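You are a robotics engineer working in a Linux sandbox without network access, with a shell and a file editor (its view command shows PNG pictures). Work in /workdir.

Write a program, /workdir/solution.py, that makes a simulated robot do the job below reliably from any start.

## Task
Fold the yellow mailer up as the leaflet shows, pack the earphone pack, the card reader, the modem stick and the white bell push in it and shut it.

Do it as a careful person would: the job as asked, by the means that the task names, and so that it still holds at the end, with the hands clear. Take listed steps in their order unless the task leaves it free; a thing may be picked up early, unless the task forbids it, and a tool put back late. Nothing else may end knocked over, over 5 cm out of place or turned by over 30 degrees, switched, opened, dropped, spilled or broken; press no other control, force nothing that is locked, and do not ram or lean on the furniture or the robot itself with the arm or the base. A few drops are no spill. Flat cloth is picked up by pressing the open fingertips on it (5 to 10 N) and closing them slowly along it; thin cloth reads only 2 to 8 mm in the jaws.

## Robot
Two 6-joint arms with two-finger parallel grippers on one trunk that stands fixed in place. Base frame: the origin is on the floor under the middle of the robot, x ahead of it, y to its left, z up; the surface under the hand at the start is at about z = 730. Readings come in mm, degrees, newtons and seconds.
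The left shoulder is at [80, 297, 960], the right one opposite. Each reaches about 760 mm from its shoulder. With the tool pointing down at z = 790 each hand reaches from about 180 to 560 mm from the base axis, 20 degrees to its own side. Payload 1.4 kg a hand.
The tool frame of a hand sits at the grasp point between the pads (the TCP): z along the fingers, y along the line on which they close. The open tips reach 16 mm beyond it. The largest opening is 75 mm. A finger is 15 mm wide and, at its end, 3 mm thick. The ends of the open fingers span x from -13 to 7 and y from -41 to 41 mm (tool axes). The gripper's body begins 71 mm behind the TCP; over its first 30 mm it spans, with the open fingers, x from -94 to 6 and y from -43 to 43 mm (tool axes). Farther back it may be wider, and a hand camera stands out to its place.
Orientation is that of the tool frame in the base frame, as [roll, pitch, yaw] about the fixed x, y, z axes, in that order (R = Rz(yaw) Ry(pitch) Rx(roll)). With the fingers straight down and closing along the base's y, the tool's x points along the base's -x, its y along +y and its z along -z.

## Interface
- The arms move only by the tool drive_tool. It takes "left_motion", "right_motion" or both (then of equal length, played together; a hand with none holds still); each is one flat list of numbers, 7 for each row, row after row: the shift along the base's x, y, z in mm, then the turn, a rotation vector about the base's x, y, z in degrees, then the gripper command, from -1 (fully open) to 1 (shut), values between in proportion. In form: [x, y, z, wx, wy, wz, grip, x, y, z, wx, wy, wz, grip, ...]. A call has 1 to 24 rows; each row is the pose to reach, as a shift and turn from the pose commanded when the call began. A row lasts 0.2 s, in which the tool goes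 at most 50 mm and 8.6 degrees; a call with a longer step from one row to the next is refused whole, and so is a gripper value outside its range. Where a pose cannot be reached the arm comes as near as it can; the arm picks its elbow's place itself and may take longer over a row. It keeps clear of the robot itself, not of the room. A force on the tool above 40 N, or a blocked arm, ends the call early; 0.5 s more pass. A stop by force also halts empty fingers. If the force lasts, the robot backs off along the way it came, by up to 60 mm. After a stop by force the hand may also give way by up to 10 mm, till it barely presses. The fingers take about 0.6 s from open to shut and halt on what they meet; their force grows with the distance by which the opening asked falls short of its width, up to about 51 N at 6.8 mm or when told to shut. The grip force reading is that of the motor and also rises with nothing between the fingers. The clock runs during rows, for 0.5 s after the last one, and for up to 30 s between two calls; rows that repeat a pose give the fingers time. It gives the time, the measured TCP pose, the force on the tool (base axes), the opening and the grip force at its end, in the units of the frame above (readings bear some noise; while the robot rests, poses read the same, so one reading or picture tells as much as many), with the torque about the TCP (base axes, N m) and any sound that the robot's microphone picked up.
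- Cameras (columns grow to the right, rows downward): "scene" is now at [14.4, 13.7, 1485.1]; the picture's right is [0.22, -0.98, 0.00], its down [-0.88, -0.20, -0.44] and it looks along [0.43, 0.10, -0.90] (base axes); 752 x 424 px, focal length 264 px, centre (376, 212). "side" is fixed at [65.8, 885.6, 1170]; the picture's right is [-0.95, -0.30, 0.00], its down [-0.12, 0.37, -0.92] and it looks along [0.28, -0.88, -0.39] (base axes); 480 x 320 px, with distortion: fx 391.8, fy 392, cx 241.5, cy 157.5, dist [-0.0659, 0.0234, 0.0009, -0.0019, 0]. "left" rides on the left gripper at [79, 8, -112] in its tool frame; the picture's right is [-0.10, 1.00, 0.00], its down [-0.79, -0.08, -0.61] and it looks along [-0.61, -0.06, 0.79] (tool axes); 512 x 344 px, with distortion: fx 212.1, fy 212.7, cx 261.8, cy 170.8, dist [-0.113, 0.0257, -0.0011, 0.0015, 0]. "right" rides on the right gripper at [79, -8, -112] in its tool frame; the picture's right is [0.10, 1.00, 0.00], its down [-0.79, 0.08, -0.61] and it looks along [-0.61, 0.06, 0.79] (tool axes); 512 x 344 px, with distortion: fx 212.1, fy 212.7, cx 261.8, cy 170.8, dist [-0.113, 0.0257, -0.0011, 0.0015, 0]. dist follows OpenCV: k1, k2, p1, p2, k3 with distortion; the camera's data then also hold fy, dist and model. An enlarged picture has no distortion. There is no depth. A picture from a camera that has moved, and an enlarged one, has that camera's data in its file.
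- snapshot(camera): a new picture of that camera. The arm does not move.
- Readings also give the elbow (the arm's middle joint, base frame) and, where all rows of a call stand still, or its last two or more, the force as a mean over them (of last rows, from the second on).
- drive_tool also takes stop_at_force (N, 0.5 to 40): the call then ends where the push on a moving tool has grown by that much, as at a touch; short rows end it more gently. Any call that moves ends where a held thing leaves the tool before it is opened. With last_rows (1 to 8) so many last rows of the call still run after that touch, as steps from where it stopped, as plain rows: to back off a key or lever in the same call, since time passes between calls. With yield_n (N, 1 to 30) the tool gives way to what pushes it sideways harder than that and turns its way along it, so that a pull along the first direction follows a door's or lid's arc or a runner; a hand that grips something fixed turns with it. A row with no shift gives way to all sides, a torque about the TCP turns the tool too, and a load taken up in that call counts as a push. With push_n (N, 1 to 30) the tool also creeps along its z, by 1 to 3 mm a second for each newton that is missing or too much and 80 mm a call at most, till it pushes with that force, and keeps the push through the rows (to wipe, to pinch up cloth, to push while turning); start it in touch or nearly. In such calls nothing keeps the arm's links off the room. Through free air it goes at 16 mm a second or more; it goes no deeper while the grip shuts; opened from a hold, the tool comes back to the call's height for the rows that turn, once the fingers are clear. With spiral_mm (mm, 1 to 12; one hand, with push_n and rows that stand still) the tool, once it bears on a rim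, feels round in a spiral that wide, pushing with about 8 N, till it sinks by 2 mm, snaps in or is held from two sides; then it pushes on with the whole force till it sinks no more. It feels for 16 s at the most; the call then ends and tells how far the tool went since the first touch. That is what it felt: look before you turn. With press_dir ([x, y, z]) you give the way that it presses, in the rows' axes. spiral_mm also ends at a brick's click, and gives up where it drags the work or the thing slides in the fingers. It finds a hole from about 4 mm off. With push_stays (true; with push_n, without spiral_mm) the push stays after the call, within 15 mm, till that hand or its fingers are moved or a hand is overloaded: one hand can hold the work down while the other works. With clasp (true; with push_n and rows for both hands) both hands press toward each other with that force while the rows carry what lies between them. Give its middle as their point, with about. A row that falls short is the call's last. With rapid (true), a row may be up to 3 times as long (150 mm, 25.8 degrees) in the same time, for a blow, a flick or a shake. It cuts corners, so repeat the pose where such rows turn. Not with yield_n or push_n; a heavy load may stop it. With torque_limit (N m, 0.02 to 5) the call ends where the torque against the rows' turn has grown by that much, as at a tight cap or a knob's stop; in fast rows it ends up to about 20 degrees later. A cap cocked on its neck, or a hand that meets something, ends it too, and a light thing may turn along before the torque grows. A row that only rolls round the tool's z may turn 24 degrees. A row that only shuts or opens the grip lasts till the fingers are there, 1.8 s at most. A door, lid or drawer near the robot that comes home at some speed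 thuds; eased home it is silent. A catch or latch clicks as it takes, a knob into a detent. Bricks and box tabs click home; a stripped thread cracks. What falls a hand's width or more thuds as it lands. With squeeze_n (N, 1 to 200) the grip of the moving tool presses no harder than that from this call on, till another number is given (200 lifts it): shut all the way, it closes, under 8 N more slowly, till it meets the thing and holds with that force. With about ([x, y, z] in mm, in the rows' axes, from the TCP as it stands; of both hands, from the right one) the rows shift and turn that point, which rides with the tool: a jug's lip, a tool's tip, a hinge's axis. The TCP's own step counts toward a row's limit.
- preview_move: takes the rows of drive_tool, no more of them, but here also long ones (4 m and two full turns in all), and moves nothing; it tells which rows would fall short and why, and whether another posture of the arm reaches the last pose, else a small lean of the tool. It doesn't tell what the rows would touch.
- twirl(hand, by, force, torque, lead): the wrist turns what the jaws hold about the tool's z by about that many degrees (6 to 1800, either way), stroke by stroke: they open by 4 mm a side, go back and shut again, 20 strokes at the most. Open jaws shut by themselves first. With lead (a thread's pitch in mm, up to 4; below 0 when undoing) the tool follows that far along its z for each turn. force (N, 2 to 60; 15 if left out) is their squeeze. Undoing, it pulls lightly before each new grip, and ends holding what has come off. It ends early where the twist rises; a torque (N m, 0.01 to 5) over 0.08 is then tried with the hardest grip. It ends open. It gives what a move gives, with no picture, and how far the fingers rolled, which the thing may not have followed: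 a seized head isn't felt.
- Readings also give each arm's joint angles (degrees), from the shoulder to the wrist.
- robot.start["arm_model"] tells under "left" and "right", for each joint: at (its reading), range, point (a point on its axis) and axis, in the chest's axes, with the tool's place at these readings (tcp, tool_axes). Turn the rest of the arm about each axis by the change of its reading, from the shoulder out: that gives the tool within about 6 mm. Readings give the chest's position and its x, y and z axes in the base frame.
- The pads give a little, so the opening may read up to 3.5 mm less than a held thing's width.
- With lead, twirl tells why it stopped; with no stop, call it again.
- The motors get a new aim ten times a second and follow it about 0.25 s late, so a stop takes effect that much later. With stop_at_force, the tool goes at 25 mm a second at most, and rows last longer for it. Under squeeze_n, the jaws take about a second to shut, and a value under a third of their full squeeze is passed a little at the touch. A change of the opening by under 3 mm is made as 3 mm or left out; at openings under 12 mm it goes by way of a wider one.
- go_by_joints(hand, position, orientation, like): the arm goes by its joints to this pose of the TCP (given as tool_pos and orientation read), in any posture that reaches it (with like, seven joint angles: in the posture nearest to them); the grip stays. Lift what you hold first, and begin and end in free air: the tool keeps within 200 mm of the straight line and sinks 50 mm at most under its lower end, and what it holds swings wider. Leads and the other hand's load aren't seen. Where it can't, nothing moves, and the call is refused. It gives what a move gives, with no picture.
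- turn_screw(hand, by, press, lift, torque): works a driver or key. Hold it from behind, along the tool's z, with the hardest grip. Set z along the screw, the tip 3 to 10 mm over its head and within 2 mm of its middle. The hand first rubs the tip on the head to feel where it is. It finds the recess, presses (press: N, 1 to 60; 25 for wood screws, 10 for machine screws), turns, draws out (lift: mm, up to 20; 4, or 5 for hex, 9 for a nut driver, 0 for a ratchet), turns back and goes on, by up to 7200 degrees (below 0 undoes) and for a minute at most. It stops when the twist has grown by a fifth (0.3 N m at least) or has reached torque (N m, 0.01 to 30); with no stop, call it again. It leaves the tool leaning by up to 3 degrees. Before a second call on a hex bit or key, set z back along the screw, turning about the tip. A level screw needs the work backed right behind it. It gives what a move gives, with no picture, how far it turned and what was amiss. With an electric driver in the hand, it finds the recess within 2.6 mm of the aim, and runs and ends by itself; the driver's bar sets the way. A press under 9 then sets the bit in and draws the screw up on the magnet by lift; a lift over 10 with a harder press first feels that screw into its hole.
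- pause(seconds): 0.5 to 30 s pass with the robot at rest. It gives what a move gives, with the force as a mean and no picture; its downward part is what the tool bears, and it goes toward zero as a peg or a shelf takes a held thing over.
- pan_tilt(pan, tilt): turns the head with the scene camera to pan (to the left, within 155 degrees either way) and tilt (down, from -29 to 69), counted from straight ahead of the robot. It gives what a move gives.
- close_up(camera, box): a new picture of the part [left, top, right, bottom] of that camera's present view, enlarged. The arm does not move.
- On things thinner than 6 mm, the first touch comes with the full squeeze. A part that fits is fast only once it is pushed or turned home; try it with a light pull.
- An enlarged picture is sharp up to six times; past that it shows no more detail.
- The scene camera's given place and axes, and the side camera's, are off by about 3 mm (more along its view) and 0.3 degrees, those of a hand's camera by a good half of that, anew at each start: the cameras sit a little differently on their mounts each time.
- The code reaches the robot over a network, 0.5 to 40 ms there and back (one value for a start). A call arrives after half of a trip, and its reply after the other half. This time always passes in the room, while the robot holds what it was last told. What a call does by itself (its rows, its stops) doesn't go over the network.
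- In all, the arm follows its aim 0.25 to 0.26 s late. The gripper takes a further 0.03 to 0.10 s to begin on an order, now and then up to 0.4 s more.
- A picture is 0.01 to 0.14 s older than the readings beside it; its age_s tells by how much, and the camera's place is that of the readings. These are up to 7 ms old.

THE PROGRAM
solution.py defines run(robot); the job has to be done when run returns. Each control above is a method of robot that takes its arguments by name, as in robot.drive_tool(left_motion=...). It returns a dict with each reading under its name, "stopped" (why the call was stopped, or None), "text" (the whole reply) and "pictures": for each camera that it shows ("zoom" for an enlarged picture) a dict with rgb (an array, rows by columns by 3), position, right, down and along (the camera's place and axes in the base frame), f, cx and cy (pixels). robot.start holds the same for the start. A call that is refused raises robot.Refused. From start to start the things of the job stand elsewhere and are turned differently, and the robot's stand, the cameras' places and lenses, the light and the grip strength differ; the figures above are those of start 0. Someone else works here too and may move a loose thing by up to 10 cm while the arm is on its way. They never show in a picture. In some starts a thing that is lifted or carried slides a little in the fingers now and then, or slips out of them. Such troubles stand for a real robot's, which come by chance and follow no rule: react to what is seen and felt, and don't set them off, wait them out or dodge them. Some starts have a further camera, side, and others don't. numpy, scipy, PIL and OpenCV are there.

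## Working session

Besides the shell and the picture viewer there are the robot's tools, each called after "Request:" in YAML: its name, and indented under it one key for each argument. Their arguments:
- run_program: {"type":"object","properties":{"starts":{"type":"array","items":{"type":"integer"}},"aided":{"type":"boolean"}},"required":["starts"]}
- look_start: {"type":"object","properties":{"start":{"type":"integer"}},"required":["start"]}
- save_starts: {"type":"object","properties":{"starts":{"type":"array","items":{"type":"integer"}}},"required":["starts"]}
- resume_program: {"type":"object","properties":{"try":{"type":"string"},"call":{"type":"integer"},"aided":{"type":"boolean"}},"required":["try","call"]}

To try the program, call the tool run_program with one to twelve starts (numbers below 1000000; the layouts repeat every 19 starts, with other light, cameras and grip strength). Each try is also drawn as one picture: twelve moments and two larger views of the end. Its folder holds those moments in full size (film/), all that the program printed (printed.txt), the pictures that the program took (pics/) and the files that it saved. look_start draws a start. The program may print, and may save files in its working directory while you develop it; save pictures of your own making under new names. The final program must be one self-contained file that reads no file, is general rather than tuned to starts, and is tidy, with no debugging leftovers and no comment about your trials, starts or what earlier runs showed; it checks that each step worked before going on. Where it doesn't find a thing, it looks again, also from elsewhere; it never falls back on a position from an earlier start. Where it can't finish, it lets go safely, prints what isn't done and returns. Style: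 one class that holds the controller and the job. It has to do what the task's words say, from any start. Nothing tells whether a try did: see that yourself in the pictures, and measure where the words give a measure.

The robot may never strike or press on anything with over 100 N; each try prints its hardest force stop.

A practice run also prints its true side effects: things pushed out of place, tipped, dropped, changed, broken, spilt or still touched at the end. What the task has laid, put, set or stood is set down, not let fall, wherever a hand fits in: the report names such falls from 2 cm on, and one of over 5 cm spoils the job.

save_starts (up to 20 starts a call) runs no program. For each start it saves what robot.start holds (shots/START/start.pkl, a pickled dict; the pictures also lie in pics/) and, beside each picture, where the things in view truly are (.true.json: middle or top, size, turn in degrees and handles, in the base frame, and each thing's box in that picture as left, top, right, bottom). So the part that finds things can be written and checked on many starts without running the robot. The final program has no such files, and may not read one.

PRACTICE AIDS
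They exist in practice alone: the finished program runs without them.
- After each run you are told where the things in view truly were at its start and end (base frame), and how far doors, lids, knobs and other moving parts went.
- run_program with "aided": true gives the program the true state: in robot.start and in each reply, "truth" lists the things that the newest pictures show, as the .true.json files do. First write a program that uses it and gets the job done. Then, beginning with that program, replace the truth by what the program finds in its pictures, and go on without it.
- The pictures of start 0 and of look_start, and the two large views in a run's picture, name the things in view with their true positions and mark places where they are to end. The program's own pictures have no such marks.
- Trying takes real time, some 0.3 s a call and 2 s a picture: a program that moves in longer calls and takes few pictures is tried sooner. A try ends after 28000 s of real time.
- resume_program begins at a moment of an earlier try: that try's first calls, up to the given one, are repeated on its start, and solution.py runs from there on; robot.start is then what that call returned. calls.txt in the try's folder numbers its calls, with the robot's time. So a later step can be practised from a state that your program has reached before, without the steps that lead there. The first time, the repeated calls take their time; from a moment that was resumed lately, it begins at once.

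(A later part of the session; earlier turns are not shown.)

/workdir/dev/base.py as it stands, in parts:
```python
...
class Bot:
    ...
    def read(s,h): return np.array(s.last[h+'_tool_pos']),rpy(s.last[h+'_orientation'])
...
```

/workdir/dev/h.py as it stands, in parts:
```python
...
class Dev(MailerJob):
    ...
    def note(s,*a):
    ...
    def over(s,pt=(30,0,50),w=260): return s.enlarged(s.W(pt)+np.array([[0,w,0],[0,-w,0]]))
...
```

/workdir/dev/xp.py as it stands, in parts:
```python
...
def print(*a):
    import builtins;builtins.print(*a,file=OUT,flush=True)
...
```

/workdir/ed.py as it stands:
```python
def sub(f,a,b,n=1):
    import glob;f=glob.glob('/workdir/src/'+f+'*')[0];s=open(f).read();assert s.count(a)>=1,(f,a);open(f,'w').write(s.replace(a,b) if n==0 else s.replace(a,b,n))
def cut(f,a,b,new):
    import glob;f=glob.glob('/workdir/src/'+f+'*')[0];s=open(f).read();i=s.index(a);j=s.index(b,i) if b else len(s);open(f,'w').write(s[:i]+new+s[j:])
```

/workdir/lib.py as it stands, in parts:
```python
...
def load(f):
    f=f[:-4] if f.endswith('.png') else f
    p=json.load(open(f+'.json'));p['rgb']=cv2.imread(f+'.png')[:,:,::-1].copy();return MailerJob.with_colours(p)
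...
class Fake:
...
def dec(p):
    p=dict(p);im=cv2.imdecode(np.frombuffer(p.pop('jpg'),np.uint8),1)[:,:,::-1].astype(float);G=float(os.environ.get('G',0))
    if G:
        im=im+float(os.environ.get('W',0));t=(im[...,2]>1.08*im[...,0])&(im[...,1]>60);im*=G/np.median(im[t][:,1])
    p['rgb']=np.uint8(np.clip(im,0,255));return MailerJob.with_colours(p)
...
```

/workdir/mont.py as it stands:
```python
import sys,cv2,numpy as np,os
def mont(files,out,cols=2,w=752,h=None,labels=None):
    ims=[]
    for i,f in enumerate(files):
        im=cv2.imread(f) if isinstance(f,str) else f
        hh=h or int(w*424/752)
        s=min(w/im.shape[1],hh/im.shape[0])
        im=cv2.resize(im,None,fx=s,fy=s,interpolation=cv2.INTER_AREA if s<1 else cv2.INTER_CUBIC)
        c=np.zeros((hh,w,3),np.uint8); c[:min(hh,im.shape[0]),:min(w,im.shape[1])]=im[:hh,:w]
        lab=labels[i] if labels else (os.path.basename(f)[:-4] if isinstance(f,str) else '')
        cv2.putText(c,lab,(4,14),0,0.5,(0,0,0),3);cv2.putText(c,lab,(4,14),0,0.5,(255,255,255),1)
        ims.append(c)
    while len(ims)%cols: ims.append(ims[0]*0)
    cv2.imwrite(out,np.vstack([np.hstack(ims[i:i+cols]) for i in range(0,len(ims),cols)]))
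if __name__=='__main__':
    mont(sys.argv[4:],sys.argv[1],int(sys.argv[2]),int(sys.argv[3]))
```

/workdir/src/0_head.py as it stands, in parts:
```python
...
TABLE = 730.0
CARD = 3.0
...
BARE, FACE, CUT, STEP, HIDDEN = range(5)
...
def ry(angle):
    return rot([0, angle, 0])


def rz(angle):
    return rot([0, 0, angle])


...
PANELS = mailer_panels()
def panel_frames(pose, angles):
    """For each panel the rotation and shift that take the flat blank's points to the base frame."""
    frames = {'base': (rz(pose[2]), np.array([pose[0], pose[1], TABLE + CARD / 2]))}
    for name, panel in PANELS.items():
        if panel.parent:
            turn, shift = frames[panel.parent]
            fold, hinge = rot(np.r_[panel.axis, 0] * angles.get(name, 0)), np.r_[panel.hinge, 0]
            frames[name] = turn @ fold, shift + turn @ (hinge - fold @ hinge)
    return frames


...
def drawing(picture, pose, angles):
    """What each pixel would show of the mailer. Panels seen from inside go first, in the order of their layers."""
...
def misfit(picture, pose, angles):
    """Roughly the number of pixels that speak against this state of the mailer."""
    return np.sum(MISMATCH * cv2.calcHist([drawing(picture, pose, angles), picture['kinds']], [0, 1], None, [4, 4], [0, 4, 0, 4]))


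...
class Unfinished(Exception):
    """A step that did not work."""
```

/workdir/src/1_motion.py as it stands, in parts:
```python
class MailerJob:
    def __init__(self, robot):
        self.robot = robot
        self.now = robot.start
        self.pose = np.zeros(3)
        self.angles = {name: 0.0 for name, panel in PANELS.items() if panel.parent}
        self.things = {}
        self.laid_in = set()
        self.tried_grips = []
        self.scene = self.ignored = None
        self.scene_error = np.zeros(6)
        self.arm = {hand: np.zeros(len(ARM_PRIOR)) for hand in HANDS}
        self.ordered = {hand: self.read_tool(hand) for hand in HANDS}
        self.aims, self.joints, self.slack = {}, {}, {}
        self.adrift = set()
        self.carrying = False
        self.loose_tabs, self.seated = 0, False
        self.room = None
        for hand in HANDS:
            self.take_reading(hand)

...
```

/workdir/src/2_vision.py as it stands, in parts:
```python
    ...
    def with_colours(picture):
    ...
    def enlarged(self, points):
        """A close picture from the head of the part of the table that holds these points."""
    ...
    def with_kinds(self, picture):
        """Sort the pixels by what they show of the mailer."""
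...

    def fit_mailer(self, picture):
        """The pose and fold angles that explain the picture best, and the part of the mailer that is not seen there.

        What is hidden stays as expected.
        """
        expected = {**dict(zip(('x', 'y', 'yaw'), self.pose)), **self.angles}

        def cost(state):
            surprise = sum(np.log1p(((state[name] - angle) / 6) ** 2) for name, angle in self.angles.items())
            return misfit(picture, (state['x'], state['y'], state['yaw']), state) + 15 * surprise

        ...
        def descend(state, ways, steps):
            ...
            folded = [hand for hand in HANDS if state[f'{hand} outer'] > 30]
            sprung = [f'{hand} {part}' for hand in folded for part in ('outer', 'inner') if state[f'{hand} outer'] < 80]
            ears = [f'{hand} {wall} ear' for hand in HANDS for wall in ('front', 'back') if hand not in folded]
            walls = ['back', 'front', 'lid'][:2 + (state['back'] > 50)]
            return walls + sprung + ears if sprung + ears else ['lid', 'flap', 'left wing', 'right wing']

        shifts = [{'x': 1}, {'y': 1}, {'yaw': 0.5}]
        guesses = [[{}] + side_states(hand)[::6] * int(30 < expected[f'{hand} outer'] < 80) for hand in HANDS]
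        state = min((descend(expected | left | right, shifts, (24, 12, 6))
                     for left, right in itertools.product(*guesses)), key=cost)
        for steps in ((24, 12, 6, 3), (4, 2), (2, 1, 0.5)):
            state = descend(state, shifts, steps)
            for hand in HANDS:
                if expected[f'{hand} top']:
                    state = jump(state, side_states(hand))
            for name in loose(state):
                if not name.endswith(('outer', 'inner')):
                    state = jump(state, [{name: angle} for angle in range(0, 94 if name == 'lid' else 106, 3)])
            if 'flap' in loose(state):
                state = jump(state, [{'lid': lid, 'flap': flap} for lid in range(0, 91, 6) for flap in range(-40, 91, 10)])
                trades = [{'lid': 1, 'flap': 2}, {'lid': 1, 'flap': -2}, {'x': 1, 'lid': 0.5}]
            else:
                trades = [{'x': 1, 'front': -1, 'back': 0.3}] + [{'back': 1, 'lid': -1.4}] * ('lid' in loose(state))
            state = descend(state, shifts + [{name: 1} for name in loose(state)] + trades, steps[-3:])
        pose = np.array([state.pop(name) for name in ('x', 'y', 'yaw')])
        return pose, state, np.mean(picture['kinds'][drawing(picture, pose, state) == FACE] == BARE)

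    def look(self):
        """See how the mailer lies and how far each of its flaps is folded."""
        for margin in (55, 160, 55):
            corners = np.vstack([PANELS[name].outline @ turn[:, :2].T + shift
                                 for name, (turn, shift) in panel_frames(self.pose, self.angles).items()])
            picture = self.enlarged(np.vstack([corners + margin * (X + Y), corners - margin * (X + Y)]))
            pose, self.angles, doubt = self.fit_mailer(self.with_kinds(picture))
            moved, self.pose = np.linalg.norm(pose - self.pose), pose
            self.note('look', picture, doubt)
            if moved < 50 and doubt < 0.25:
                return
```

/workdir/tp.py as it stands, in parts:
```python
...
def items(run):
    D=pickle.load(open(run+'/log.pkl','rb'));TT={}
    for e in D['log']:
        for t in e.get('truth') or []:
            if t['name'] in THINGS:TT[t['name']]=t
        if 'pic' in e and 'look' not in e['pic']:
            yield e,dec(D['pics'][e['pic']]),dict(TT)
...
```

```bash
cd /workdir && cat lk.py; cat > td.py <<'E'
# doubt statistics from the logged fits
exec(open('/workdir/lib.py').read())
from multiprocessing import Pool
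cv2.setNumThreads(0)
def one(d):
    P=pickle.load(open(d+'/log.pkl','rb'));L=[e for e in P['log'] if e['kind']!='note'];m=list(P['marks'].values())[0]
    s=MailerJob(Fake());s.ignored=cv2.imdecode(np.frombuffer(m['ign'],np.uint8),0);s.scene=s.with_colours({**m['scene'],'rgb':np.zeros((424,752,3),np.uint8)});s.scene_error=m['scene_error'];R=[]
    for e,n in zip(L,L[1:]):
        if 'look' in e.get('pic',''):
            p=s.with_kinds(dec(P['pics'][e['pic']]));dr=drawing(p,n['pose'],n['angles']);k=p['kinds']
            R.append((d[5:],e['n'],np.mean(k[dr==FACE]==BARE),np.mean(dr[k==FACE]==BARE),misfit(p,n['pose'],n['angles'])/np.sum(dr!=BARE)))
    return R
R=sum(Pool(2).map(one,sorted(sum([glob.glob('runs/'+k+'*') for k in sys.argv[1:]],[]))),[])
G=[r for r in R if not(r[0]=='091_start303' and r[1]>312)]
for i in (2,3,4):
    print(i,np.percentile([r[i] for r in G],[50,90,99,100]).round(3).tolist(),[(r[0],r[1],round(r[i],3)) for r in sorted(G,key=lambda r:-r[i])[:4]])
print([(r[1],*np.round(r[2:],2).tolist()) for r in R if r not in G])
E
python3 td.py 078 086 091
```

```text
exec(open('/workdir/lib.py').read())
ab=lambda k:''.join(w[0] for w in k.split()[:-1])+k.split()[-1][:2]
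def looks(run):
    D=pickle.load(open(rundir(run)+'/log.pkl','rb'));return [e for e in D['log'] if 'look' in e.get('pic','')]
def refit(run,e,prior=None):
    s=MailerJob(Fake());m=pickle.load(open(rundir(run)+'/log.pkl','rb'))['marks']['s0'];s.pose=m['pose'];s.scene_error=m['scene_error']
    s.scene=load([f for f in sorted(glob.glob(rundir(run)+'/pics/00*_scene.png'))][1]);s.ignore_decoys();p=s.with_kinds(ownpic(run,e['pic']));s.pose=e['pose'].copy();s.angles=dict(e['angles'])|(prior or {})
    return p,*s.fit_mailer(p)
if __name__=='__main__':
    rows=[]
    for a in sys.argv[1:]:
        run,n,*pr=a.split(':');e=[e for e in looks(run) if e['n']==int(n)][0];p,pose,A,c=refit(run,e,eval('dict(%s)'%pr[0]) if pr else None)
        print(a,pose,'%.2f'%c,' '.join('%s=%.0f'%(ab(k),v) for k,v in A.items() if abs(v-90)>3 and v))
        lab=drawing(p,pose,A);im=p['rgb'].copy();im[lab==3]=(255,0,255)
        rows.append(np.hstack([im[:,130:-130],np.uint8([[0,0,0],[150,150,150],[255,0,0],[0,255,0],[0,0,255]])[p['kinds']][:,130:-130]]))
    cv2.imwrite('v/a.png',np.vstack(rows)[:,:,::-1])
2 [0.0, 0.116, 0.241, 0.245] [('078_start62', 622, np.float64(0.245)), ('078_start69', 446, np.float64(0.244)), ('086_start64', 645, np.float64(0.244)), ('078_start73', 564, np.float64(0.242))]
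3 [0.0, 0.001, 0.443, 0.453] [('086_start200', 509, np.float64(0.453)), ('078_start54', 472, np.float64(0.453)), ('086_start64', 645, np.float64(0.452)), ('078_start73', 564, np.float64(0.448))]
4 [0.038, 0.195, 0.859, 0.877] [('086_start200', 509, np.float64(0.877)), ('078_start54', 472, np.float64(0.874)), ('086_start64', 645, np.float64(0.87)), ('086_start208', 539, np.float64(0.862))]
[(318, 0.16, 0.05, 0.32), (319, 0.15, 0.04, 0.32), (328, 0.14, 0.13, 0.36), (329, 0.08, 0.09, 0.32), (340, 0.1, 0.08, 0.28), (341, 0.09, 0.07, 0.31), (350, 0.16, 0.13, 0.37), (356, 0.16, 0.12, 0.36), (367, 0.15, 0.12, 0.36), (378, 0.15, 0.12, 0.36), (389, 0.16, 0.12, 0.36), (395, 0.15, 0.12, 0.36), (406, 0.15, 0.12, 0.36), (417, 0.16, 0.12, 0.36), (428, 0.15, 0.12, 0.36), (434, 0.16, 0.12, 0.36), (445, 0.16, 0.12, 0.36), (456, 0.16, 0.12, 0.36), (467, 0.16, 0.12, 0.36)]
```

```bash
cd /workdir && python3 - <<'E'
from ed import *
sub('0','''    """For each panel the rotation and shift that take the flat blank's points to the base frame."""
    frames = {'base': (rz(pose[2]), np.array([pose[0], pose[1], TABLE + CARD / 2]))}
''','''    """For each panel the rotation and shift that take the flat blank's points to the base frame.

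    A mailer that has tipped over lies on its back wall; its pose is the one that it would tip back into.
    """
    turn, crease = rz(pose[2]) @ ry(angles['tipped'] * angles['back']), np.r_[PANELS['back'].hinge, 0]
    frames = {'base': (turn, [pose[0], pose[1], TABLE + CARD / 2] + (rz(pose[2]) - turn) @ crease)}
''')
sub('1',"""        self.angles = {name: 0.0 for name, panel in PANELS.items() if panel.parent}
""","""        self.angles = {name: 0.0 for name, panel in PANELS.items() if panel.parent} | {'tipped': False}
""")
sub('2','''    def fit_mailer(self, picture):
        """The pose and fold angles that explain the picture best, and the part of the mailer that is not seen there.
''','''    def fit_mailer(self, picture, places=({},)):
        """The pose and fold angles that explain the picture best, and the share of the mailer's pixels that they leave open.
''')
sub('2',"""        state = min((descend(expected | left | right, shifts, (24, 12, 6))
                     for left, right in itertools.product(*guesses)), key=cost)
""","""        starts = sorted((expected | place for place in places), key=cost)[:12]
        state = min((descend(start | left | right, shifts, (24, 12, 6))
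                     for start, left, right in itertools.product(starts, *guesses)), key=cost)
""")
cut('2',"        return pose, state, np.mean(","            if moved < 50 and doubt < 0.25:\n                return\n",'''        return pose, state, misfit(picture, pose, state) / max(np.sum(drawing(picture, pose, state) != BARE), 1)

    def view_mailer(self):
        corners = np.vstack([PANELS[name].outline @ turn[:, :2].T + shift
                             for name, (turn, shift) in panel_frames(self.pose, self.angles).items()])
        picture = self.enlarged(np.vstack([corners + 55 * (X + Y), corners - 55 * (X + Y)]))
        return self.fit_mailer(self.with_kinds(picture))

    def search_mailer(self, likely):
        """Find the mailer anywhere on the table, upright or tipped over."""
        picture = self.with_kinds(self.enlarged(np.array([(x, y, TABLE) for x in (200, 800) for y in (-520, 520)])))
        poses = [likely, *itertools.product(range(260, 561, 60), range(-300, 301, 60), range(-50, 51, 25))]
        fits = [self.fit_mailer(picture, [{'x': x, 'y': y, 'yaw': yaw, 'tipped': tipped} for x, y, yaw in poses])
                for tipped in {False, self.angles['back'] > 45}]
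        self.pose, angles, _ = min(fits, key=lambda fit: misfit(picture, *fit[:2]))
        self.angles['tipped'] = angles['tipped']

    def look(self):
        """See how the mailer lies and how far each of its flaps is folded."""
        pose, angles, doubt = self.view_mailer()
        if doubt > 0.2 or np.linalg.norm(pose - self.pose) > 50:
            self.search_mailer(pose)
            pose, angles, doubt = self.view_mailer()
        if doubt > 0.7:
            raise Unfinished('the mailer was not recognised')
        self.pose, self.angles = pose, angles
        self.note('look', doubt)
''')
E
cat ed.py; tail -45 src/2_vision.py | head -20; tail -5 src/2_vision.py
```

```text
def sub(f,a,b,n=1):
    import glob;f=glob.glob('/workdir/src/'+f+'*')[0];s=open(f).read();assert s.count(a)>=1,(f,a);open(f,'w').write(s.replace(a,b) if n==0 else s.replace(a,b,n))
def cut(f,a,b,new):
    import glob;f=glob.glob('/workdir/src/'+f+'*')[0];s=open(f).read();i=s.index(a);j=s.index(b,i) if b else len(s);open(f,'w').write(s[:i]+new+s[j:])
                     for start, left, right in itertools.product(starts, *guesses)), key=cost)
        for steps in ((24, 12, 6, 3), (4, 2), (2, 1, 0.5)):
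            state = descend(state, shifts, steps)
            for hand in HANDS:
                if expected[f'{hand} top']:
                    state = jump(state, side_states(hand))
            for name in loose(state):
                if not name.endswith(('outer', 'inner')):
                    state = jump(state, [{name: angle} for angle in range(0, 94 if name == 'lid' else 106, 3)])
            if 'flap' in loose(state):
                state = jump(state, [{'lid': lid, 'flap': flap} for lid in range(0, 91, 6) for flap in range(-40, 91, 10)])
                trades = [{'lid': 1, 'flap': 2}, {'lid': 1, 'flap': -2}, {'x': 1, 'lid': 0.5}]
            else:
                trades = [{'x': 1, 'front': -1, 'back': 0.3}] + [{'back': 1, 'lid': -1.4}] * ('lid' in loose(state))
            state = descend(state, shifts + [{name: 1} for name in loose(state)] + trades, steps[-3:])
        pose = np.array([state.pop(name) for name in ('x', 'y', 'yaw')])
        return pose, state, misfit(picture, pose, state) / max(np.sum(drawing(picture, pose, state) != BARE), 1)

    def view_mailer(self):
        corners = np.vstack([PANELS[name].outline @ turn[:, :2].T + shift
            raise Unfinished('the mailer was not recognised')
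        self.pose, self.angles = pose, angles
        self.note('look', doubt)
            if moved < 50 and doubt < 0.25:
                return
```

```bash
cd /workdir && wc -l src/*.py && cat src/0_head.py src/1_motion.py
```

```text
  371 src/0_head.py
  167 src/1_motion.py
  248 src/2_vision.py
  132 src/3_hands.py
  210 src/4_walls.py
  180 src/5_sides.py
  315 src/6_pack.py
   88 src/7_shut.py
   31 src/8_run.py
 1742 total
"""Fold the yellow mailer, pack the four things in it and shut it.

Lengths are in mm, angles in degrees, forces in N. The mailer's own frame has its origin on the table
under the middle of the base, x toward the lid and y to the left. Moves are written for the left hand
and mirrored for the right one.
"""
import contextlib
import itertools
import re
from collections import namedtuple

import cv2
import numpy as np
from scipy.spatial.transform import Rotation

LEFT, RIGHT = 'left', 'right'
HANDS = (LEFT, RIGHT)
SIDE = {LEFT: 1, RIGHT: -1}
OTHER = {LEFT: RIGHT, RIGHT: LEFT}
TABLE = 730.0
CARD = 3.0
FULL = 75.0
TABS = 2
WORK_POSE = np.array([372.0, 0, 0])
SHUTTING_POSE = np.array([408.0, 0, 0])
LEAST_ROOM = 595
OWN_BODY = np.array([[168, 430, 875], [168, -430, 875], [60, -430, 875], [60, 430, 875.0]])
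LINK = np.vstack([np.eye(3), -np.eye(3)]) * 55
GRIPPER = np.array([(x, side * y, z) for side in (1, -1) for x, y, z in
                    ((0, 45, 20), (-98, 70, -45), (10, 70, -45), (-98, 45, -105),
                     (98, 25, -95), (98, 25, -130), (-44, 40, -200))])
# What a pixel shows: no mailer, a face, a cut edge or a step in shading; and the cost of drawing one where another is seen.
BARE, FACE, CUT, STEP, HIDDEN = range(5)
MISMATCH = np.array([[0, 1, 0.5, 1], [1, 0, 0.8, 0.6], [0.8, 0.5, 0, 0.3], [1, 0.1, 0.4, 0]])
DOWN = np.diag([-1.0, 1.0, -1.0])

JOINT_LOW = np.array([-146, -86, 36, -86, 4, -116.0])
JOINT_HIGH = np.array([171, 116, 173, 86, 176, 116.0])
ELBOW_SPARE = np.array([0, 0, 8, 0, 0, 0.0])
JOINT_HOME = np.array([0, 0, 90, 90, 90, 0.0])
JOINT_POINTS = np.array([[60, 0, 919.1], [80, 0, 960], [80, 0, 1224], [325, 0, 1284], [364.5, 0, 1210], [325, 0, 1174.7]])
STIFFNESS = np.array([80, 75, 80, 20, 20, 20.0])
STICTION = np.array([0.24, 0.74, 0.57, 0.48, 0.44, 0.48])
ARM_PRIOR = np.array([3] * 6 + [6, 6, 3] + [2.5] * 3 + [0.5, 0.5, 0.7])

# A fingertip's place: point, the tool's rotation, opening, the tip's shift along the jaws, push.
Aim = namedtuple('Aim', 'point rotation opening shift force')
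Panel = namedtuple('Panel', 'parent hinge axis outline')
# A fold: a point on the crease, and the way that the flap points at 0 and at 90 degrees.
Fold = namedtuple('Fold', 'point outward up')
# A thing's length, width and height; the middle of its near side in the box; the hand's tilt from the lid and its lean.
Thing = namedtuple('Thing', 'size place tilt lean')
Sighting = namedtuple('Sighting', 'score x y yaw size')
X, Y, Z = np.eye(3)

THINGS = {'modem stick': Thing((78, 28, 16), (26, 43), -21, 14), 'white bell push': Thing((70, 30, 18), (24, -42), -21, 20),
          'card reader': Thing((58, 36, 16), (-22, 39), -5, 13), 'earphone pack': Thing((60, 40, 17), (-24, -31), -5, 11)}
CELL = 2.0
PLAN = np.arange(40, 880, CELL), np.arange(-700, 700, CELL)
PLAN_HEIGHT = 10


def rot(vector):
    return cv2.Rodrigues(np.radians(np.array(vector, float)))[0]


def rx(angle):
    return rot([angle, 0, 0])


def ry(angle):
    return rot([0, angle, 0])


def rz(angle):
    return rot([0, 0, angle])


def rotvec(matrix):
    return np.degrees(Rotation.from_matrix(matrix).as_rotvec())


def sin(angle):
    return np.sin(np.radians(angle))


def cos(angle):
    return np.cos(np.radians(angle))


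def unit(vector):
    return vector / max(np.linalg.norm(vector), 1e-6)


def between(a, b, part):
    """The aim that lies this part of the way from one aim to another."""
    turn = rot(part * rotvec(b.rotation @ a.rotation.T)) @ a.rotation
    return Aim(*[u + part * (v - u) for u, v in zip(a, b)])._replace(rotation=turn)


def chain(hand, joints):
    """The tool's place and rotation, and a point on each joint's axis and that axis."""
    side = SIDE[hand]
    homes = JOINT_POINTS + [0, 300 * side, 0]
    directions = np.array([[0, 0, -side], [0, 1, 0], [0, 1, 0], [0, 1, 0], [side, 0, 0], [0, 0, side]], float)
    turn, shift, points, axes = np.eye(3), np.zeros(3), [], []
    for home, direction, angle in zip(homes, directions, joints - JOINT_HOME):
        points.append(turn @ home + shift)
        axes.append(turn @ direction)
        step = rot(direction * angle)
        shift = shift + turn @ (home - step @ home)
        turn = turn @ step
    return turn @ [281, 300 * side, 1043.7] + shift, turn @ DOWN, np.array(points), np.array(axes)


def inverse(hand, point, rotation, tip, joints):
    """Joint angles near the given ones that bring a tip of the tool to a point. At a joint's limit the tool leans."""
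    for _ in range(40):
        at, turn, points, axes = chain(hand, joints)
        at = at + turn @ tip
        miss = np.r_[point - at, 25 * np.radians(rotvec(rotation @ turn.T))]
        jacobian = np.vstack([np.cross(axes, at - points).T, 25 * axes.T])
        for _ in range(2):
            step = np.degrees(np.linalg.solve(jacobian.T @ jacobian + 4 * np.eye(6), jacobian.T @ miss))
            jacobian[:, np.where(step < 0, joints <= JOINT_LOW, joints >= JOINT_HIGH)] = 0
        if np.abs(step).max() < 0.005:
            break
        joints = np.clip(joints + step * min(1, 15 / np.abs(step).max()), JOINT_LOW, JOINT_HIGH)
    return joints


def arm_errors(hand, joints, camera=False):
    """How joint offsets, a shifted base, a shifted camera and a tilted base displace and turn the tool or its camera."""
    at, turn, points, axes = chain(hand, joints)
    shift = np.hstack([np.radians(np.cross(axes, at - points).T), np.eye(3), camera * turn,
                       np.radians(np.cross(np.eye(3), at - points[0]).T)])
    return np.vstack([shift, np.hstack([axes.T, np.zeros((3, 6)), np.eye(3)])])


def mailer_panels():
    """The flat blank as a tree of hinged panels."""
    def mirrored(outline):
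        return [(x, -y) for x, y in reversed(outline)]

    def both(outline):
        return outline + mirrored(outline)

    panels = {
        'base': Panel(None, (0, 0), (1, 0), both([(-61.5, 98.2), (61.5, 98.2)])),
        'front': Panel('base', (-61.5, 0), (0, 1), both(
            [(-113.5, 2), (-115, 5.6), (-118.6, 9.2), (-124.3, 11), (-124.3, 95.3), (-61.5, 95.3)])),
        'back': Panel('base', (61.5, 0), (0, -1), both([(61.5, 95.3), (124.5, 95.3)])),
        'lid': Panel('back', (124.5, 0), (0, -1), both([(124.5, 87.7), (243.5, 87.7)])),
        'flap': Panel('lid', (243.5, 0), (0, -1), both(
            [(243.5, 82.3), (279, 82.3), (287.5, 80.5), (294.5, 76), (299, 69), (300.8, 60.5)])),
    }
    for hand, side in SIDE.items():
        for name, parent, y, outline in (
                ('front ear', 'front', 95.3,
                 [(-122.3, 95.3), (-120.3, 127), (-106.5, 152.3), (-69, 152.3), (-64.3, 148), (-64.3, 95.3)]),
                ('back ear', 'back', 95.3,
                 [(64.5, 95.3), (64.5, 148), (69, 152.3), (106.5, 152.3), (120.5, 127), (122.3, 95.3)]),
                ('wing', 'lid', 87.7, [(127, 87.7), (128.7, 96), (132.8, 105), (140, 114), (152, 125), (165, 133.5),
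                                       (178, 140.7), (218.8, 140.7), (237.4, 87.7)]),
                ('outer', 'base', 98.2,
                 [(-61.5, 98.2), (-63.2, 104), (-63.2, 161.5), (63.2, 161.5), (63.2, 104), (61.5, 98.2)]),
                ('top', hand + ' outer', 161.5, [(-58.8, 161.5), (-58.6, 168.3), (58.6, 168.3), (58.8, 161.5)]),
                ('inner', hand + ' top', 168.3, [(-58.6, 168.3), (-55.7, 229), (55.7, 229), (58.6, 168.3)])):
            panels[f'{hand} {name}'] = Panel(parent, (0, y * side), (side, 0), outline if side > 0 else mirrored(outline))
    return {name: panel._replace(outline=np.array(panel.outline, float)) for name, panel in panels.items()}


PANELS = mailer_panels()


def panel_frames(pose, angles):
    """For each panel the rotation and shift that take the flat blank's points to the base frame.

    A mailer that has tipped over lies on its back wall; its pose is the one that it would tip back into.
    """
    turn, crease = rz(pose[2]) @ ry(angles['tipped'] * angles['back']), np.r_[PANELS['back'].hinge, 0]
    frames = {'base': (turn, [pose[0], pose[1], TABLE + CARD / 2] + (rz(pose[2]) - turn) @ crease)}
    for name, panel in PANELS.items():
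        if panel.parent:
            turn, shift = frames[panel.parent]
            fold, hinge = rot(np.r_[panel.axis, 0] * angles.get(name, 0)), np.r_[panel.hinge, 0]
            frames[name] = turn @ fold, shift + turn @ (hinge - fold @ hinge)
    return frames


def on_flap(fold, angle, radius, gap=0.0):
    """A point on a turned flap's outer face or a gap off it, and the ways along the flap and into the fold."""
    along = cos(angle) * fold.outward + sin(angle) * fold.up
    inward = cos(angle) * fold.up - sin(angle) * fold.outward
    return fold.point + radius * along - (CARD / 2 + gap) * inward, along, inward


SIDE_FOLD = Fold(np.array([0, 98.2, CARD / 2]), Y, Z)


def wall_fold(end, y):
    """The front (-1) or back (1) wall's fold."""
    return Fold(np.array([61.5 * end, y, CARD / 2]), end * X, Z)


def base_fold(y):
    """The back crease, with the base as the part that turns."""
    return wall_fold(1, y)._replace(outward=-X)


def lid_fold(y):
    return Fold(np.array([61.5, y, 64.5]), Z, -X)


def flap_fold(lid, y):
    return Fold(*on_flap(lid_fold(y), lid, 119, -CARD / 2))


def ear_fold(end, wall, height):
    point, _, inward = on_flap(wall_fold(end, 95.3), wall, height, -CARD / 2)
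    return Fold(point, Y, inward)


def wing_fold(lid, height):
    point, _, inward = on_flap(lid_fold(87.7), lid, height, -CARD / 2)
    return Fold(point, Y, inward)


def inside(outline, points):
    a, b, x, y = outline, np.roll(outline, -1, 0), points[..., :1], points[..., 1:2]
    with np.errstate(all='ignore'):
        crossing = a[:, 0] + (y - a[:, 1]) * (b[:, 0] - a[:, 0]) / (b[:, 1] - a[:, 1])
        return (((a[:, 1] > y) != (b[:, 1] > y)) & (x < crossing)).sum(-1) % 2 == 1


def rim(outline, step):
    """Points along an outline, each with its outward direction."""
    after = np.roll(outline, -1, 0)
    sense = np.sign(np.sum(outline[:, 0] * after[:, 1] - outline[:, 1] * after[:, 0]))
    rows = []
    for a, b in zip(outline, after):
        length = np.linalg.norm(b - a)
        count, (x, y) = int(round(length / step)), sense * (b - a) / length
        rows += [np.r_[a + (b - a) * (i + 0.5) / count, y, -x] for i in range(count)]
    return np.array(rows)


def blank_rim(step):
    """The same for the outer edge of the whole flat blank, without the tabs."""
    rows = np.vstack([rim(panel.outline, step) for panel in PANELS.values()])
    for reach in (1.5, 5.5):
        rows = rows[~np.any([inside(p.outline, rows[:, :2] + reach * rows[:, 2:]) for p in PANELS.values()], 0)]
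    return rows[~((np.abs(rows[:, 1]) > 228) & (np.abs(np.abs(rows[:, 0]) - 32) < 14))]


BLANK_EDGE = blank_rim(10)[:, :2]


def blank_at(pose):
    """Points on the flat blank's edge in the base frame."""
    return BLANK_EDGE @ rz(pose[2])[:, :2].T + [pose[0], pose[1], TABLE]


def project(picture, points):
    offset = points - picture['position']
    depth = offset @ picture['along']
    depth = np.where(depth > 5, depth, np.nan)
    x, y = offset @ picture['right'] / depth, offset @ picture['down'] / depth
    if picture.get('dist') is not None:
        k1, k2, p1, p2, k3 = picture['dist']
        r = x * x + y * y
        gain = 1 + k1 * r + k2 * r * r + k3 * r ** 3
        x, y = x * gain + 2 * p1 * x * y + p2 * (r + 2 * x * x), y * gain + p1 * (r + 2 * y * y) + 2 * p2 * x * y
    return np.stack([picture['cx'] + picture['f'] * x, picture['cy'] + picture.get('fy', picture['f']) * y], -1) - 0.5


def displaced(picture, change, about):
    """The picture with its camera shifted by change[:3] and turned by change[3:] about a point."""
    turn = rot(change[3:])
    axes = {key: turn @ picture[key] for key in ('right', 'down', 'along')}
    return {**picture, **axes, 'position': about + change[:3] + turn @ (picture['position'] - about)}


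def sample(image, pixels):
    pixels = np.nan_to_num(pixels, nan=-9).astype(np.float32)
    return cv2.remap(image, pixels[..., 0], pixels[..., 1], cv2.INTER_LINEAR,
                     borderMode=cv2.BORDER_CONSTANT, borderValue=(np.nan,) * 4)


def side_states(hand):
    """How a side may be at rest: from flat, over sprung back by more or less, to latched."""
    states = [dict(zip((f'{hand} outer', f'{hand} top', f'{hand} inner'), angles)) for angles in
              ((0, 0, 0), (18, 0, 0), (40, 0, 0), (50, 20, 5), (52, 22, 52), (51, 41, 67), (90, 88, 92))]
    return states[:-1] + [states[-1] | dict.fromkeys(('front', 'back', f'{hand} front ear', f'{hand} back ear'), 90)]


def cut_edges(name):
    """Which sides of a panel's outline are cut, not creased."""
    outline = PANELS[name].outline
    middles = (outline + np.roll(outline, -1, 0)) / 2
    creases = [panel for other, panel in PANELS.items() if panel.parent and name in (other, panel.parent)]
    return np.all([np.abs((middles - panel.hinge) @ panel.axis[::-1]) > 0.1 for panel in creases], 0)


CUTS = {name: cut_edges(name) for name in PANELS}
LAYERS = sorted(PANELS, key=lambda name: 'base outer front back lid flap ear top inner wing'.index(name.split()[-1]))


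def drawing(picture, pose, angles):
    """What each pixel would show of the mailer. Panels seen from inside go first, in the order of their layers."""
    frames, faces = panel_frames(pose, angles), []
    for layer, name in enumerate(LAYERS):
        turn, shift = frames[name]
        facing = np.sign((picture['position'] - shift) @ turn[:, 2])
        outline = PANELS[name].outline @ turn[:, :2].T + shift
        faces.append((-facing, facing * layer, name, outline[:, None] + np.outer([facing, -facing], CARD / 2 * turn[:, 2])))
    faces.sort()
    pixels = (16 * project(picture, np.vstack([face[-1] for face in faces]))).astype(np.int32)
    kinds = np.full(picture['rgb'].shape[:2], BARE, np.uint8)
    for *_, name, corners in faces:
        ends, pixels = pixels[:len(corners)], pixels[len(corners):]
        cv2.fillPoly(kinds, list(np.hstack([ends, np.vstack([ends[1:], ends[:1]])[:, ::-1]])[CUTS[name]]), CUT, shift=4)
        cv2.fillPoly(kinds, [ends[:, 0].copy()], FACE, shift=4)
        cv2.polylines(kinds, [ends[:, 0].copy()], True, STEP, shift=4)
    return kinds


def misfit(picture, pose, angles):
    """Roughly the number of pixels that speak against this state of the mailer."""
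    return np.sum(MISMATCH * cv2.calcHist([drawing(picture, pose, angles), picture['kinds']], [0, 1], None, [4, 4], [0, 4, 0, 4]))


def corners_of(thing):
    box = np.array(list(itertools.product((-0.5, 0.5), (-0.5, 0.5), (0, 1)))) * thing.size
    return box @ rz(thing.yaw).T + [thing.x, thing.y, TABLE]


def lying_at(thing, pose, place):
    """A thing as it lies crosswise, with the middle of its near side at a place in the frame of a pose."""
    x, y, _ = rz(pose[2]) @ [place[0] + thing.size[1] / 2, place[1], 0] + pose
    return thing._replace(x=x, y=y, yaw=pose[2] + 90)


def overlap(thing, other, along, across):
    """Whether a thing reaches into another's outline, widened by these margins."""
    outlines = [cv2.convexHull(np.float32(corners_of(each)[:, :2]))
                for each in (thing, other._replace(size=np.add(other.size, [2 * along, 2 * across, 0])))]
    return cv2.intersectConvexConvex(*outlines)[0] > 0


def on_plan(camera, points):
    """The outline that these points cover in the view from above, in sixteenths of a cell."""
    rays = points - camera
    spots = camera + rays * (TABLE + PLAN_HEIGHT - camera[2]) / rays[:, 2:]
    return cv2.convexHull(np.int32(16 * (spots[:, 1::-1] - [PLAN[1][0], PLAN[0][0]]) / CELL))


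def clearance(aim, points):
    """Roughly how far the nearest of the points is from the fingers, the gripper's body, its camera and the wrist."""
    x, y, z = ((points - aim.point) @ aim.rotation).T
    out = np.abs(y) - aim.opening / 2
    parts = ([z, -z - 62, x - 7, 0.6 * z - 0.8 * x - 6, -out, out - 3 + 0.37 * z],
             [z + 62, -z - 140, x - 7, -x - 94, out - 28], [z + 113, -z - 143, x - 94, -x, np.abs(y) - 22],
             [z + 145, np.hypot(x + 44, y) - 75])
    return min(np.max(part, 0).min() for part in parts)


class Unfinished(Exception):
    """A step that did not work."""


class MailerJob:
    def __init__(self, robot):
        self.robot = robot
        self.now = robot.start
        self.pose = np.zeros(3)
        self.angles = {name: 0.0 for name, panel in PANELS.items() if panel.parent} | {'tipped': False}
        self.things = {}
        self.laid_in = set()
        self.tried_grips = []
        self.scene = self.ignored = None
        self.scene_error = np.zeros(6)
        self.arm = {hand: np.zeros(len(ARM_PRIOR)) for hand in HANDS}
        self.ordered = {hand: self.read_tool(hand) for hand in HANDS}
        self.aims, self.joints, self.slack = {}, {}, {}
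        self.adrift = set()
        self.carrying = False
        self.loose_tabs, self.seated = 0, False
        self.room = None
        for hand in HANDS:
            self.take_reading(hand)

    # ------------------------------------------------------------------ moving the arms

    def call(self, control, **arguments):
        try:
            reply = getattr(self.robot, control)(**arguments)
        except self.robot.Refused as refusal:
            self.break_off(str(refusal))
        if 'left_tool_pos' in reply:
            self.now = reply
        self.loose_tabs -= str(reply.get('heard')).count('click')
        return reply

    def read_joints(self, hand):
        return np.delete(self.now[hand + '_joint angles'], 2)

    def read_tool(self, hand):
        turn = Rotation.from_euler('xyz', self.now[hand + '_orientation'], degrees=True).as_matrix()
        return np.array(self.now[hand + '_tool_pos'], float), turn

    def true_tool(self, hand):
        place, turn = self.read_tool(hand)
        error = arm_errors(hand, self.read_joints(hand)) @ self.arm[hand]
        return place + error[:3], rot(error[3:]) @ turn

    def take_reading(self, hand):
        """Plan on from where the hand is."""
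        place, turn = self.true_tool(hand)
        opening = self.aims[hand].opening if hand in self.aims else FULL
        self.aims[hand] = Aim(place + turn @ [-1, 0, 16], turn, opening, 0, np.zeros(3))
        self.joints[hand] = self.read_joints(hand)
        self.slack[hand] = np.zeros(6)

    def break_off(self, reason):
        self.adrift.update(HANDS)
        self.carrying = False
        for hand in HANDS:
            self.take_reading(hand)
        raise Unfinished(reason)

    def aim(self, hand, point, angles, opening=0, finger=0, force=(0, 0, 0), pose=None):
        """A fingertip's place in the mailer's frame, or in the frame of another pose on the table.

        angles: the yaw, the tilt of the jaws' line and the tilt about that line. At yaw 0 the jaws close
        along y and finger 1 is the outer one; at yaw -90 they close along x and finger 1 is the far one.
        """
        pose = self.pose if pose is None else pose
        mirror = np.diag([1, SIDE[hand], 1])
        frame = rz(pose[2]) @ mirror
        turn = frame @ rz(angles[0]) @ rx(-angles[1]) @ ry(-angles[2]) @ DOWN @ mirror
        return Aim(frame @ point + [pose[0], pose[1], TABLE], turn, opening, SIDE[hand] * finger * opening / 2, frame @ force)

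    def tip(self, hand, finger=0):
        """Where that fingertip is now, in the same terms."""
        place, turn = self.true_tool(hand)
        point = place + turn @ [-1, SIDE[hand] * finger * self.now[hand + '_opening'] / 2, 16]
        return rz(-self.pose[2]) @ (point - [self.pose[0], self.pose[1], TABLE]) * [1, SIDE[hand], 1]

    def miss(self, hand):
        """The way from where the aimed fingertip is to where it should be."""
        place, turn = self.true_tool(hand)
        return self.aims[hand].point - place - turn @ [-1, self.aims[hand].shift, 16]

    def order(self, hand, aim):
        """The pose to command so that the soft, sticking arm really comes to the aim and pushes as asked."""
        tip = np.array([-1, aim.shift, 16])
        error = arm_errors(hand, self.joints[hand]) @ self.arm[hand]
        rotation = rot(-error[3:]) @ aim.rotation
        joints = inverse(hand, aim.point - error[:3] + (rotation - aim.rotation) @ tip, rotation, tip, self.joints[hand])
        at, turn, points, axes = chain(hand, joints)
        joints = joints + np.degrees(np.cross(axes, at + turn @ tip - points) @ aim.force / 1000 / STIFFNESS)
        self.slack[hand] = np.clip(self.slack[hand] + (joints - self.joints[hand]) / 0.2, -1, 1)
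        self.joints[hand] = joints = np.clip(joints, JOINT_LOW - ELBOW_SPARE, JOINT_HIGH)
        return chain(hand, joints + self.slack[hand] * STICTION)[:2]

    def move(self, paths, speed=1.0, wait=0, **options):
        """Take each hand through its aims, the hands in step with each other."""
        paths = {hand: [path] if isinstance(path, Aim) else path for hand, path in paths.items()}
        rows = {hand: [] for hand in paths}
        for index in range(max(len(path) for path in paths.values())):
            legs = {hand: (self.aims[hand], path[min(index, len(path) - 1)]) for hand, path in paths.items()}
            count = int(np.ceil(max(max(np.linalg.norm(b.point - a.point) / 30, np.linalg.norm(b.force - a.force) / 8,
                                        np.linalg.norm(rotvec(b.rotation @ a.rotation.T)) / 6, 0.01)
                                    for a, b in legs.values()) / speed))
            for hand, (a, b) in legs.items():
                for part in np.linspace(0, 1, count + 1)[1:]:
                    aim = between(a, b, part)
                    rows[hand].append((*self.order(hand, aim), np.clip(aim.opening, 0, FULL)))
                self.aims[hand] = b
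        self.drive({hand: path + path[-1:] * wait for hand, path in rows.items()}, **options)

    def eased(self, rows, scale):
        """The rows with more put in where a step would be too long for one."""
        eased = {hand: [(*self.ordered[hand], None)] for hand in rows}
        for row in zip(*rows.values()):
            ways = [(path, at - path[-1][0], rotvec(to @ path[-1][1].T), opening)
                    for path, (at, to, opening) in zip(eased.values(), row)]
            longest = max(max(np.linalg.norm(shift) / 46, np.linalg.norm(turn) / 7.5) for _, shift, turn, _ in ways)
            parts = np.linspace(0, 1, int(longest / scale) + 2)[1:]
            for path, shift, turn, opening in ways:
                place, rotation, _ = path[-1]
                path += [(place + part * shift, rot(part * turn) @ rotation, opening) for part in parts]
        return {hand: path[1:] for hand, path in eased.items()}

    def drive(self, rows, **options):
        """Play rows of commanded poses. Card that springs out of the jaws is no reason to leave off.

        After a stop the robot counts on from the measured poses; after a row that fell short, from that row.
        """
        resumed, rapid, held = 0, 'push_n' not in options, dict(self.ordered)
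        while any(rows.values()):
            rows, motions = self.eased(rows, 3 if rapid else 1), {}
            turned = [max(np.linalg.norm(rotvec(to @ self.ordered[hand][1].T)) for hand, (_, to, _) in zip(rows, row))
                      for row in zip(*rows.values())]
            played = next((index for index, angle in enumerate(turned[:24]) if angle > 120), len(turned[:24]))
            for hand, path in rows.items():
                place, turn = self.ordered[hand]
                motions[hand + '_motion'] = [float(value) for at, to, opening in path[:played]
                                             for value in (*(at - place), *rotvec(to @ turn.T), 1 - 2 * opening / FULL)]
            reply = self.call('drive_tool', **motions, rapid=rapid, **options)
            stop = reply['stopped'] or '; '.join(f'{key} in {value}' for key, value in reply.items() if 'out of reach' in key)
            if row := re.search(r'row (\d+)', stop):
                played = int(np.clip(int(row[1]), 1, played))
            self.ordered.update({hand: path[played - 1][:2] for hand, path in rows.items()})
            for hand in HANDS:
                if reply['stopped'] or re.search(hand + r' hand out of reach.*short by \d\d', stop):
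                    self.ordered[hand] = self.read_tool(hand)
            if stop:
                self.adrift.update(HANDS)
                if 'left the tool' not in stop or self.carrying or resumed > 3:
                    self.break_off(stop)
                rows = {hand: rows.get(hand, [(*held[hand], self.aims[hand].opening)] * len(turned)) for hand in HANDS}
                played, resumed = played - 1, resumed + 1
            rows = {hand: path[played:] for hand, path in rows.items()}

    def parked(self, hand):
        return self.aim(hand, (300, 400, 170), (0, 0, 10), FULL, pose=np.zeros(3))

    def rest_exactly(self, hand):
        """Park by an absolute move, which also settles what the robot takes as its commanded pose."""
        aim = self.parked(hand)
        place, turn = self.order(hand, aim)
        self.call('go_by_joints', hand=hand, position=place.tolist(),
                  orientation=Rotation.from_matrix(turn).as_euler('xyz', degrees=True).tolist())
        self.aims[hand], self.ordered[hand] = aim, (place, turn)
        self.adrift.discard(hand)
```

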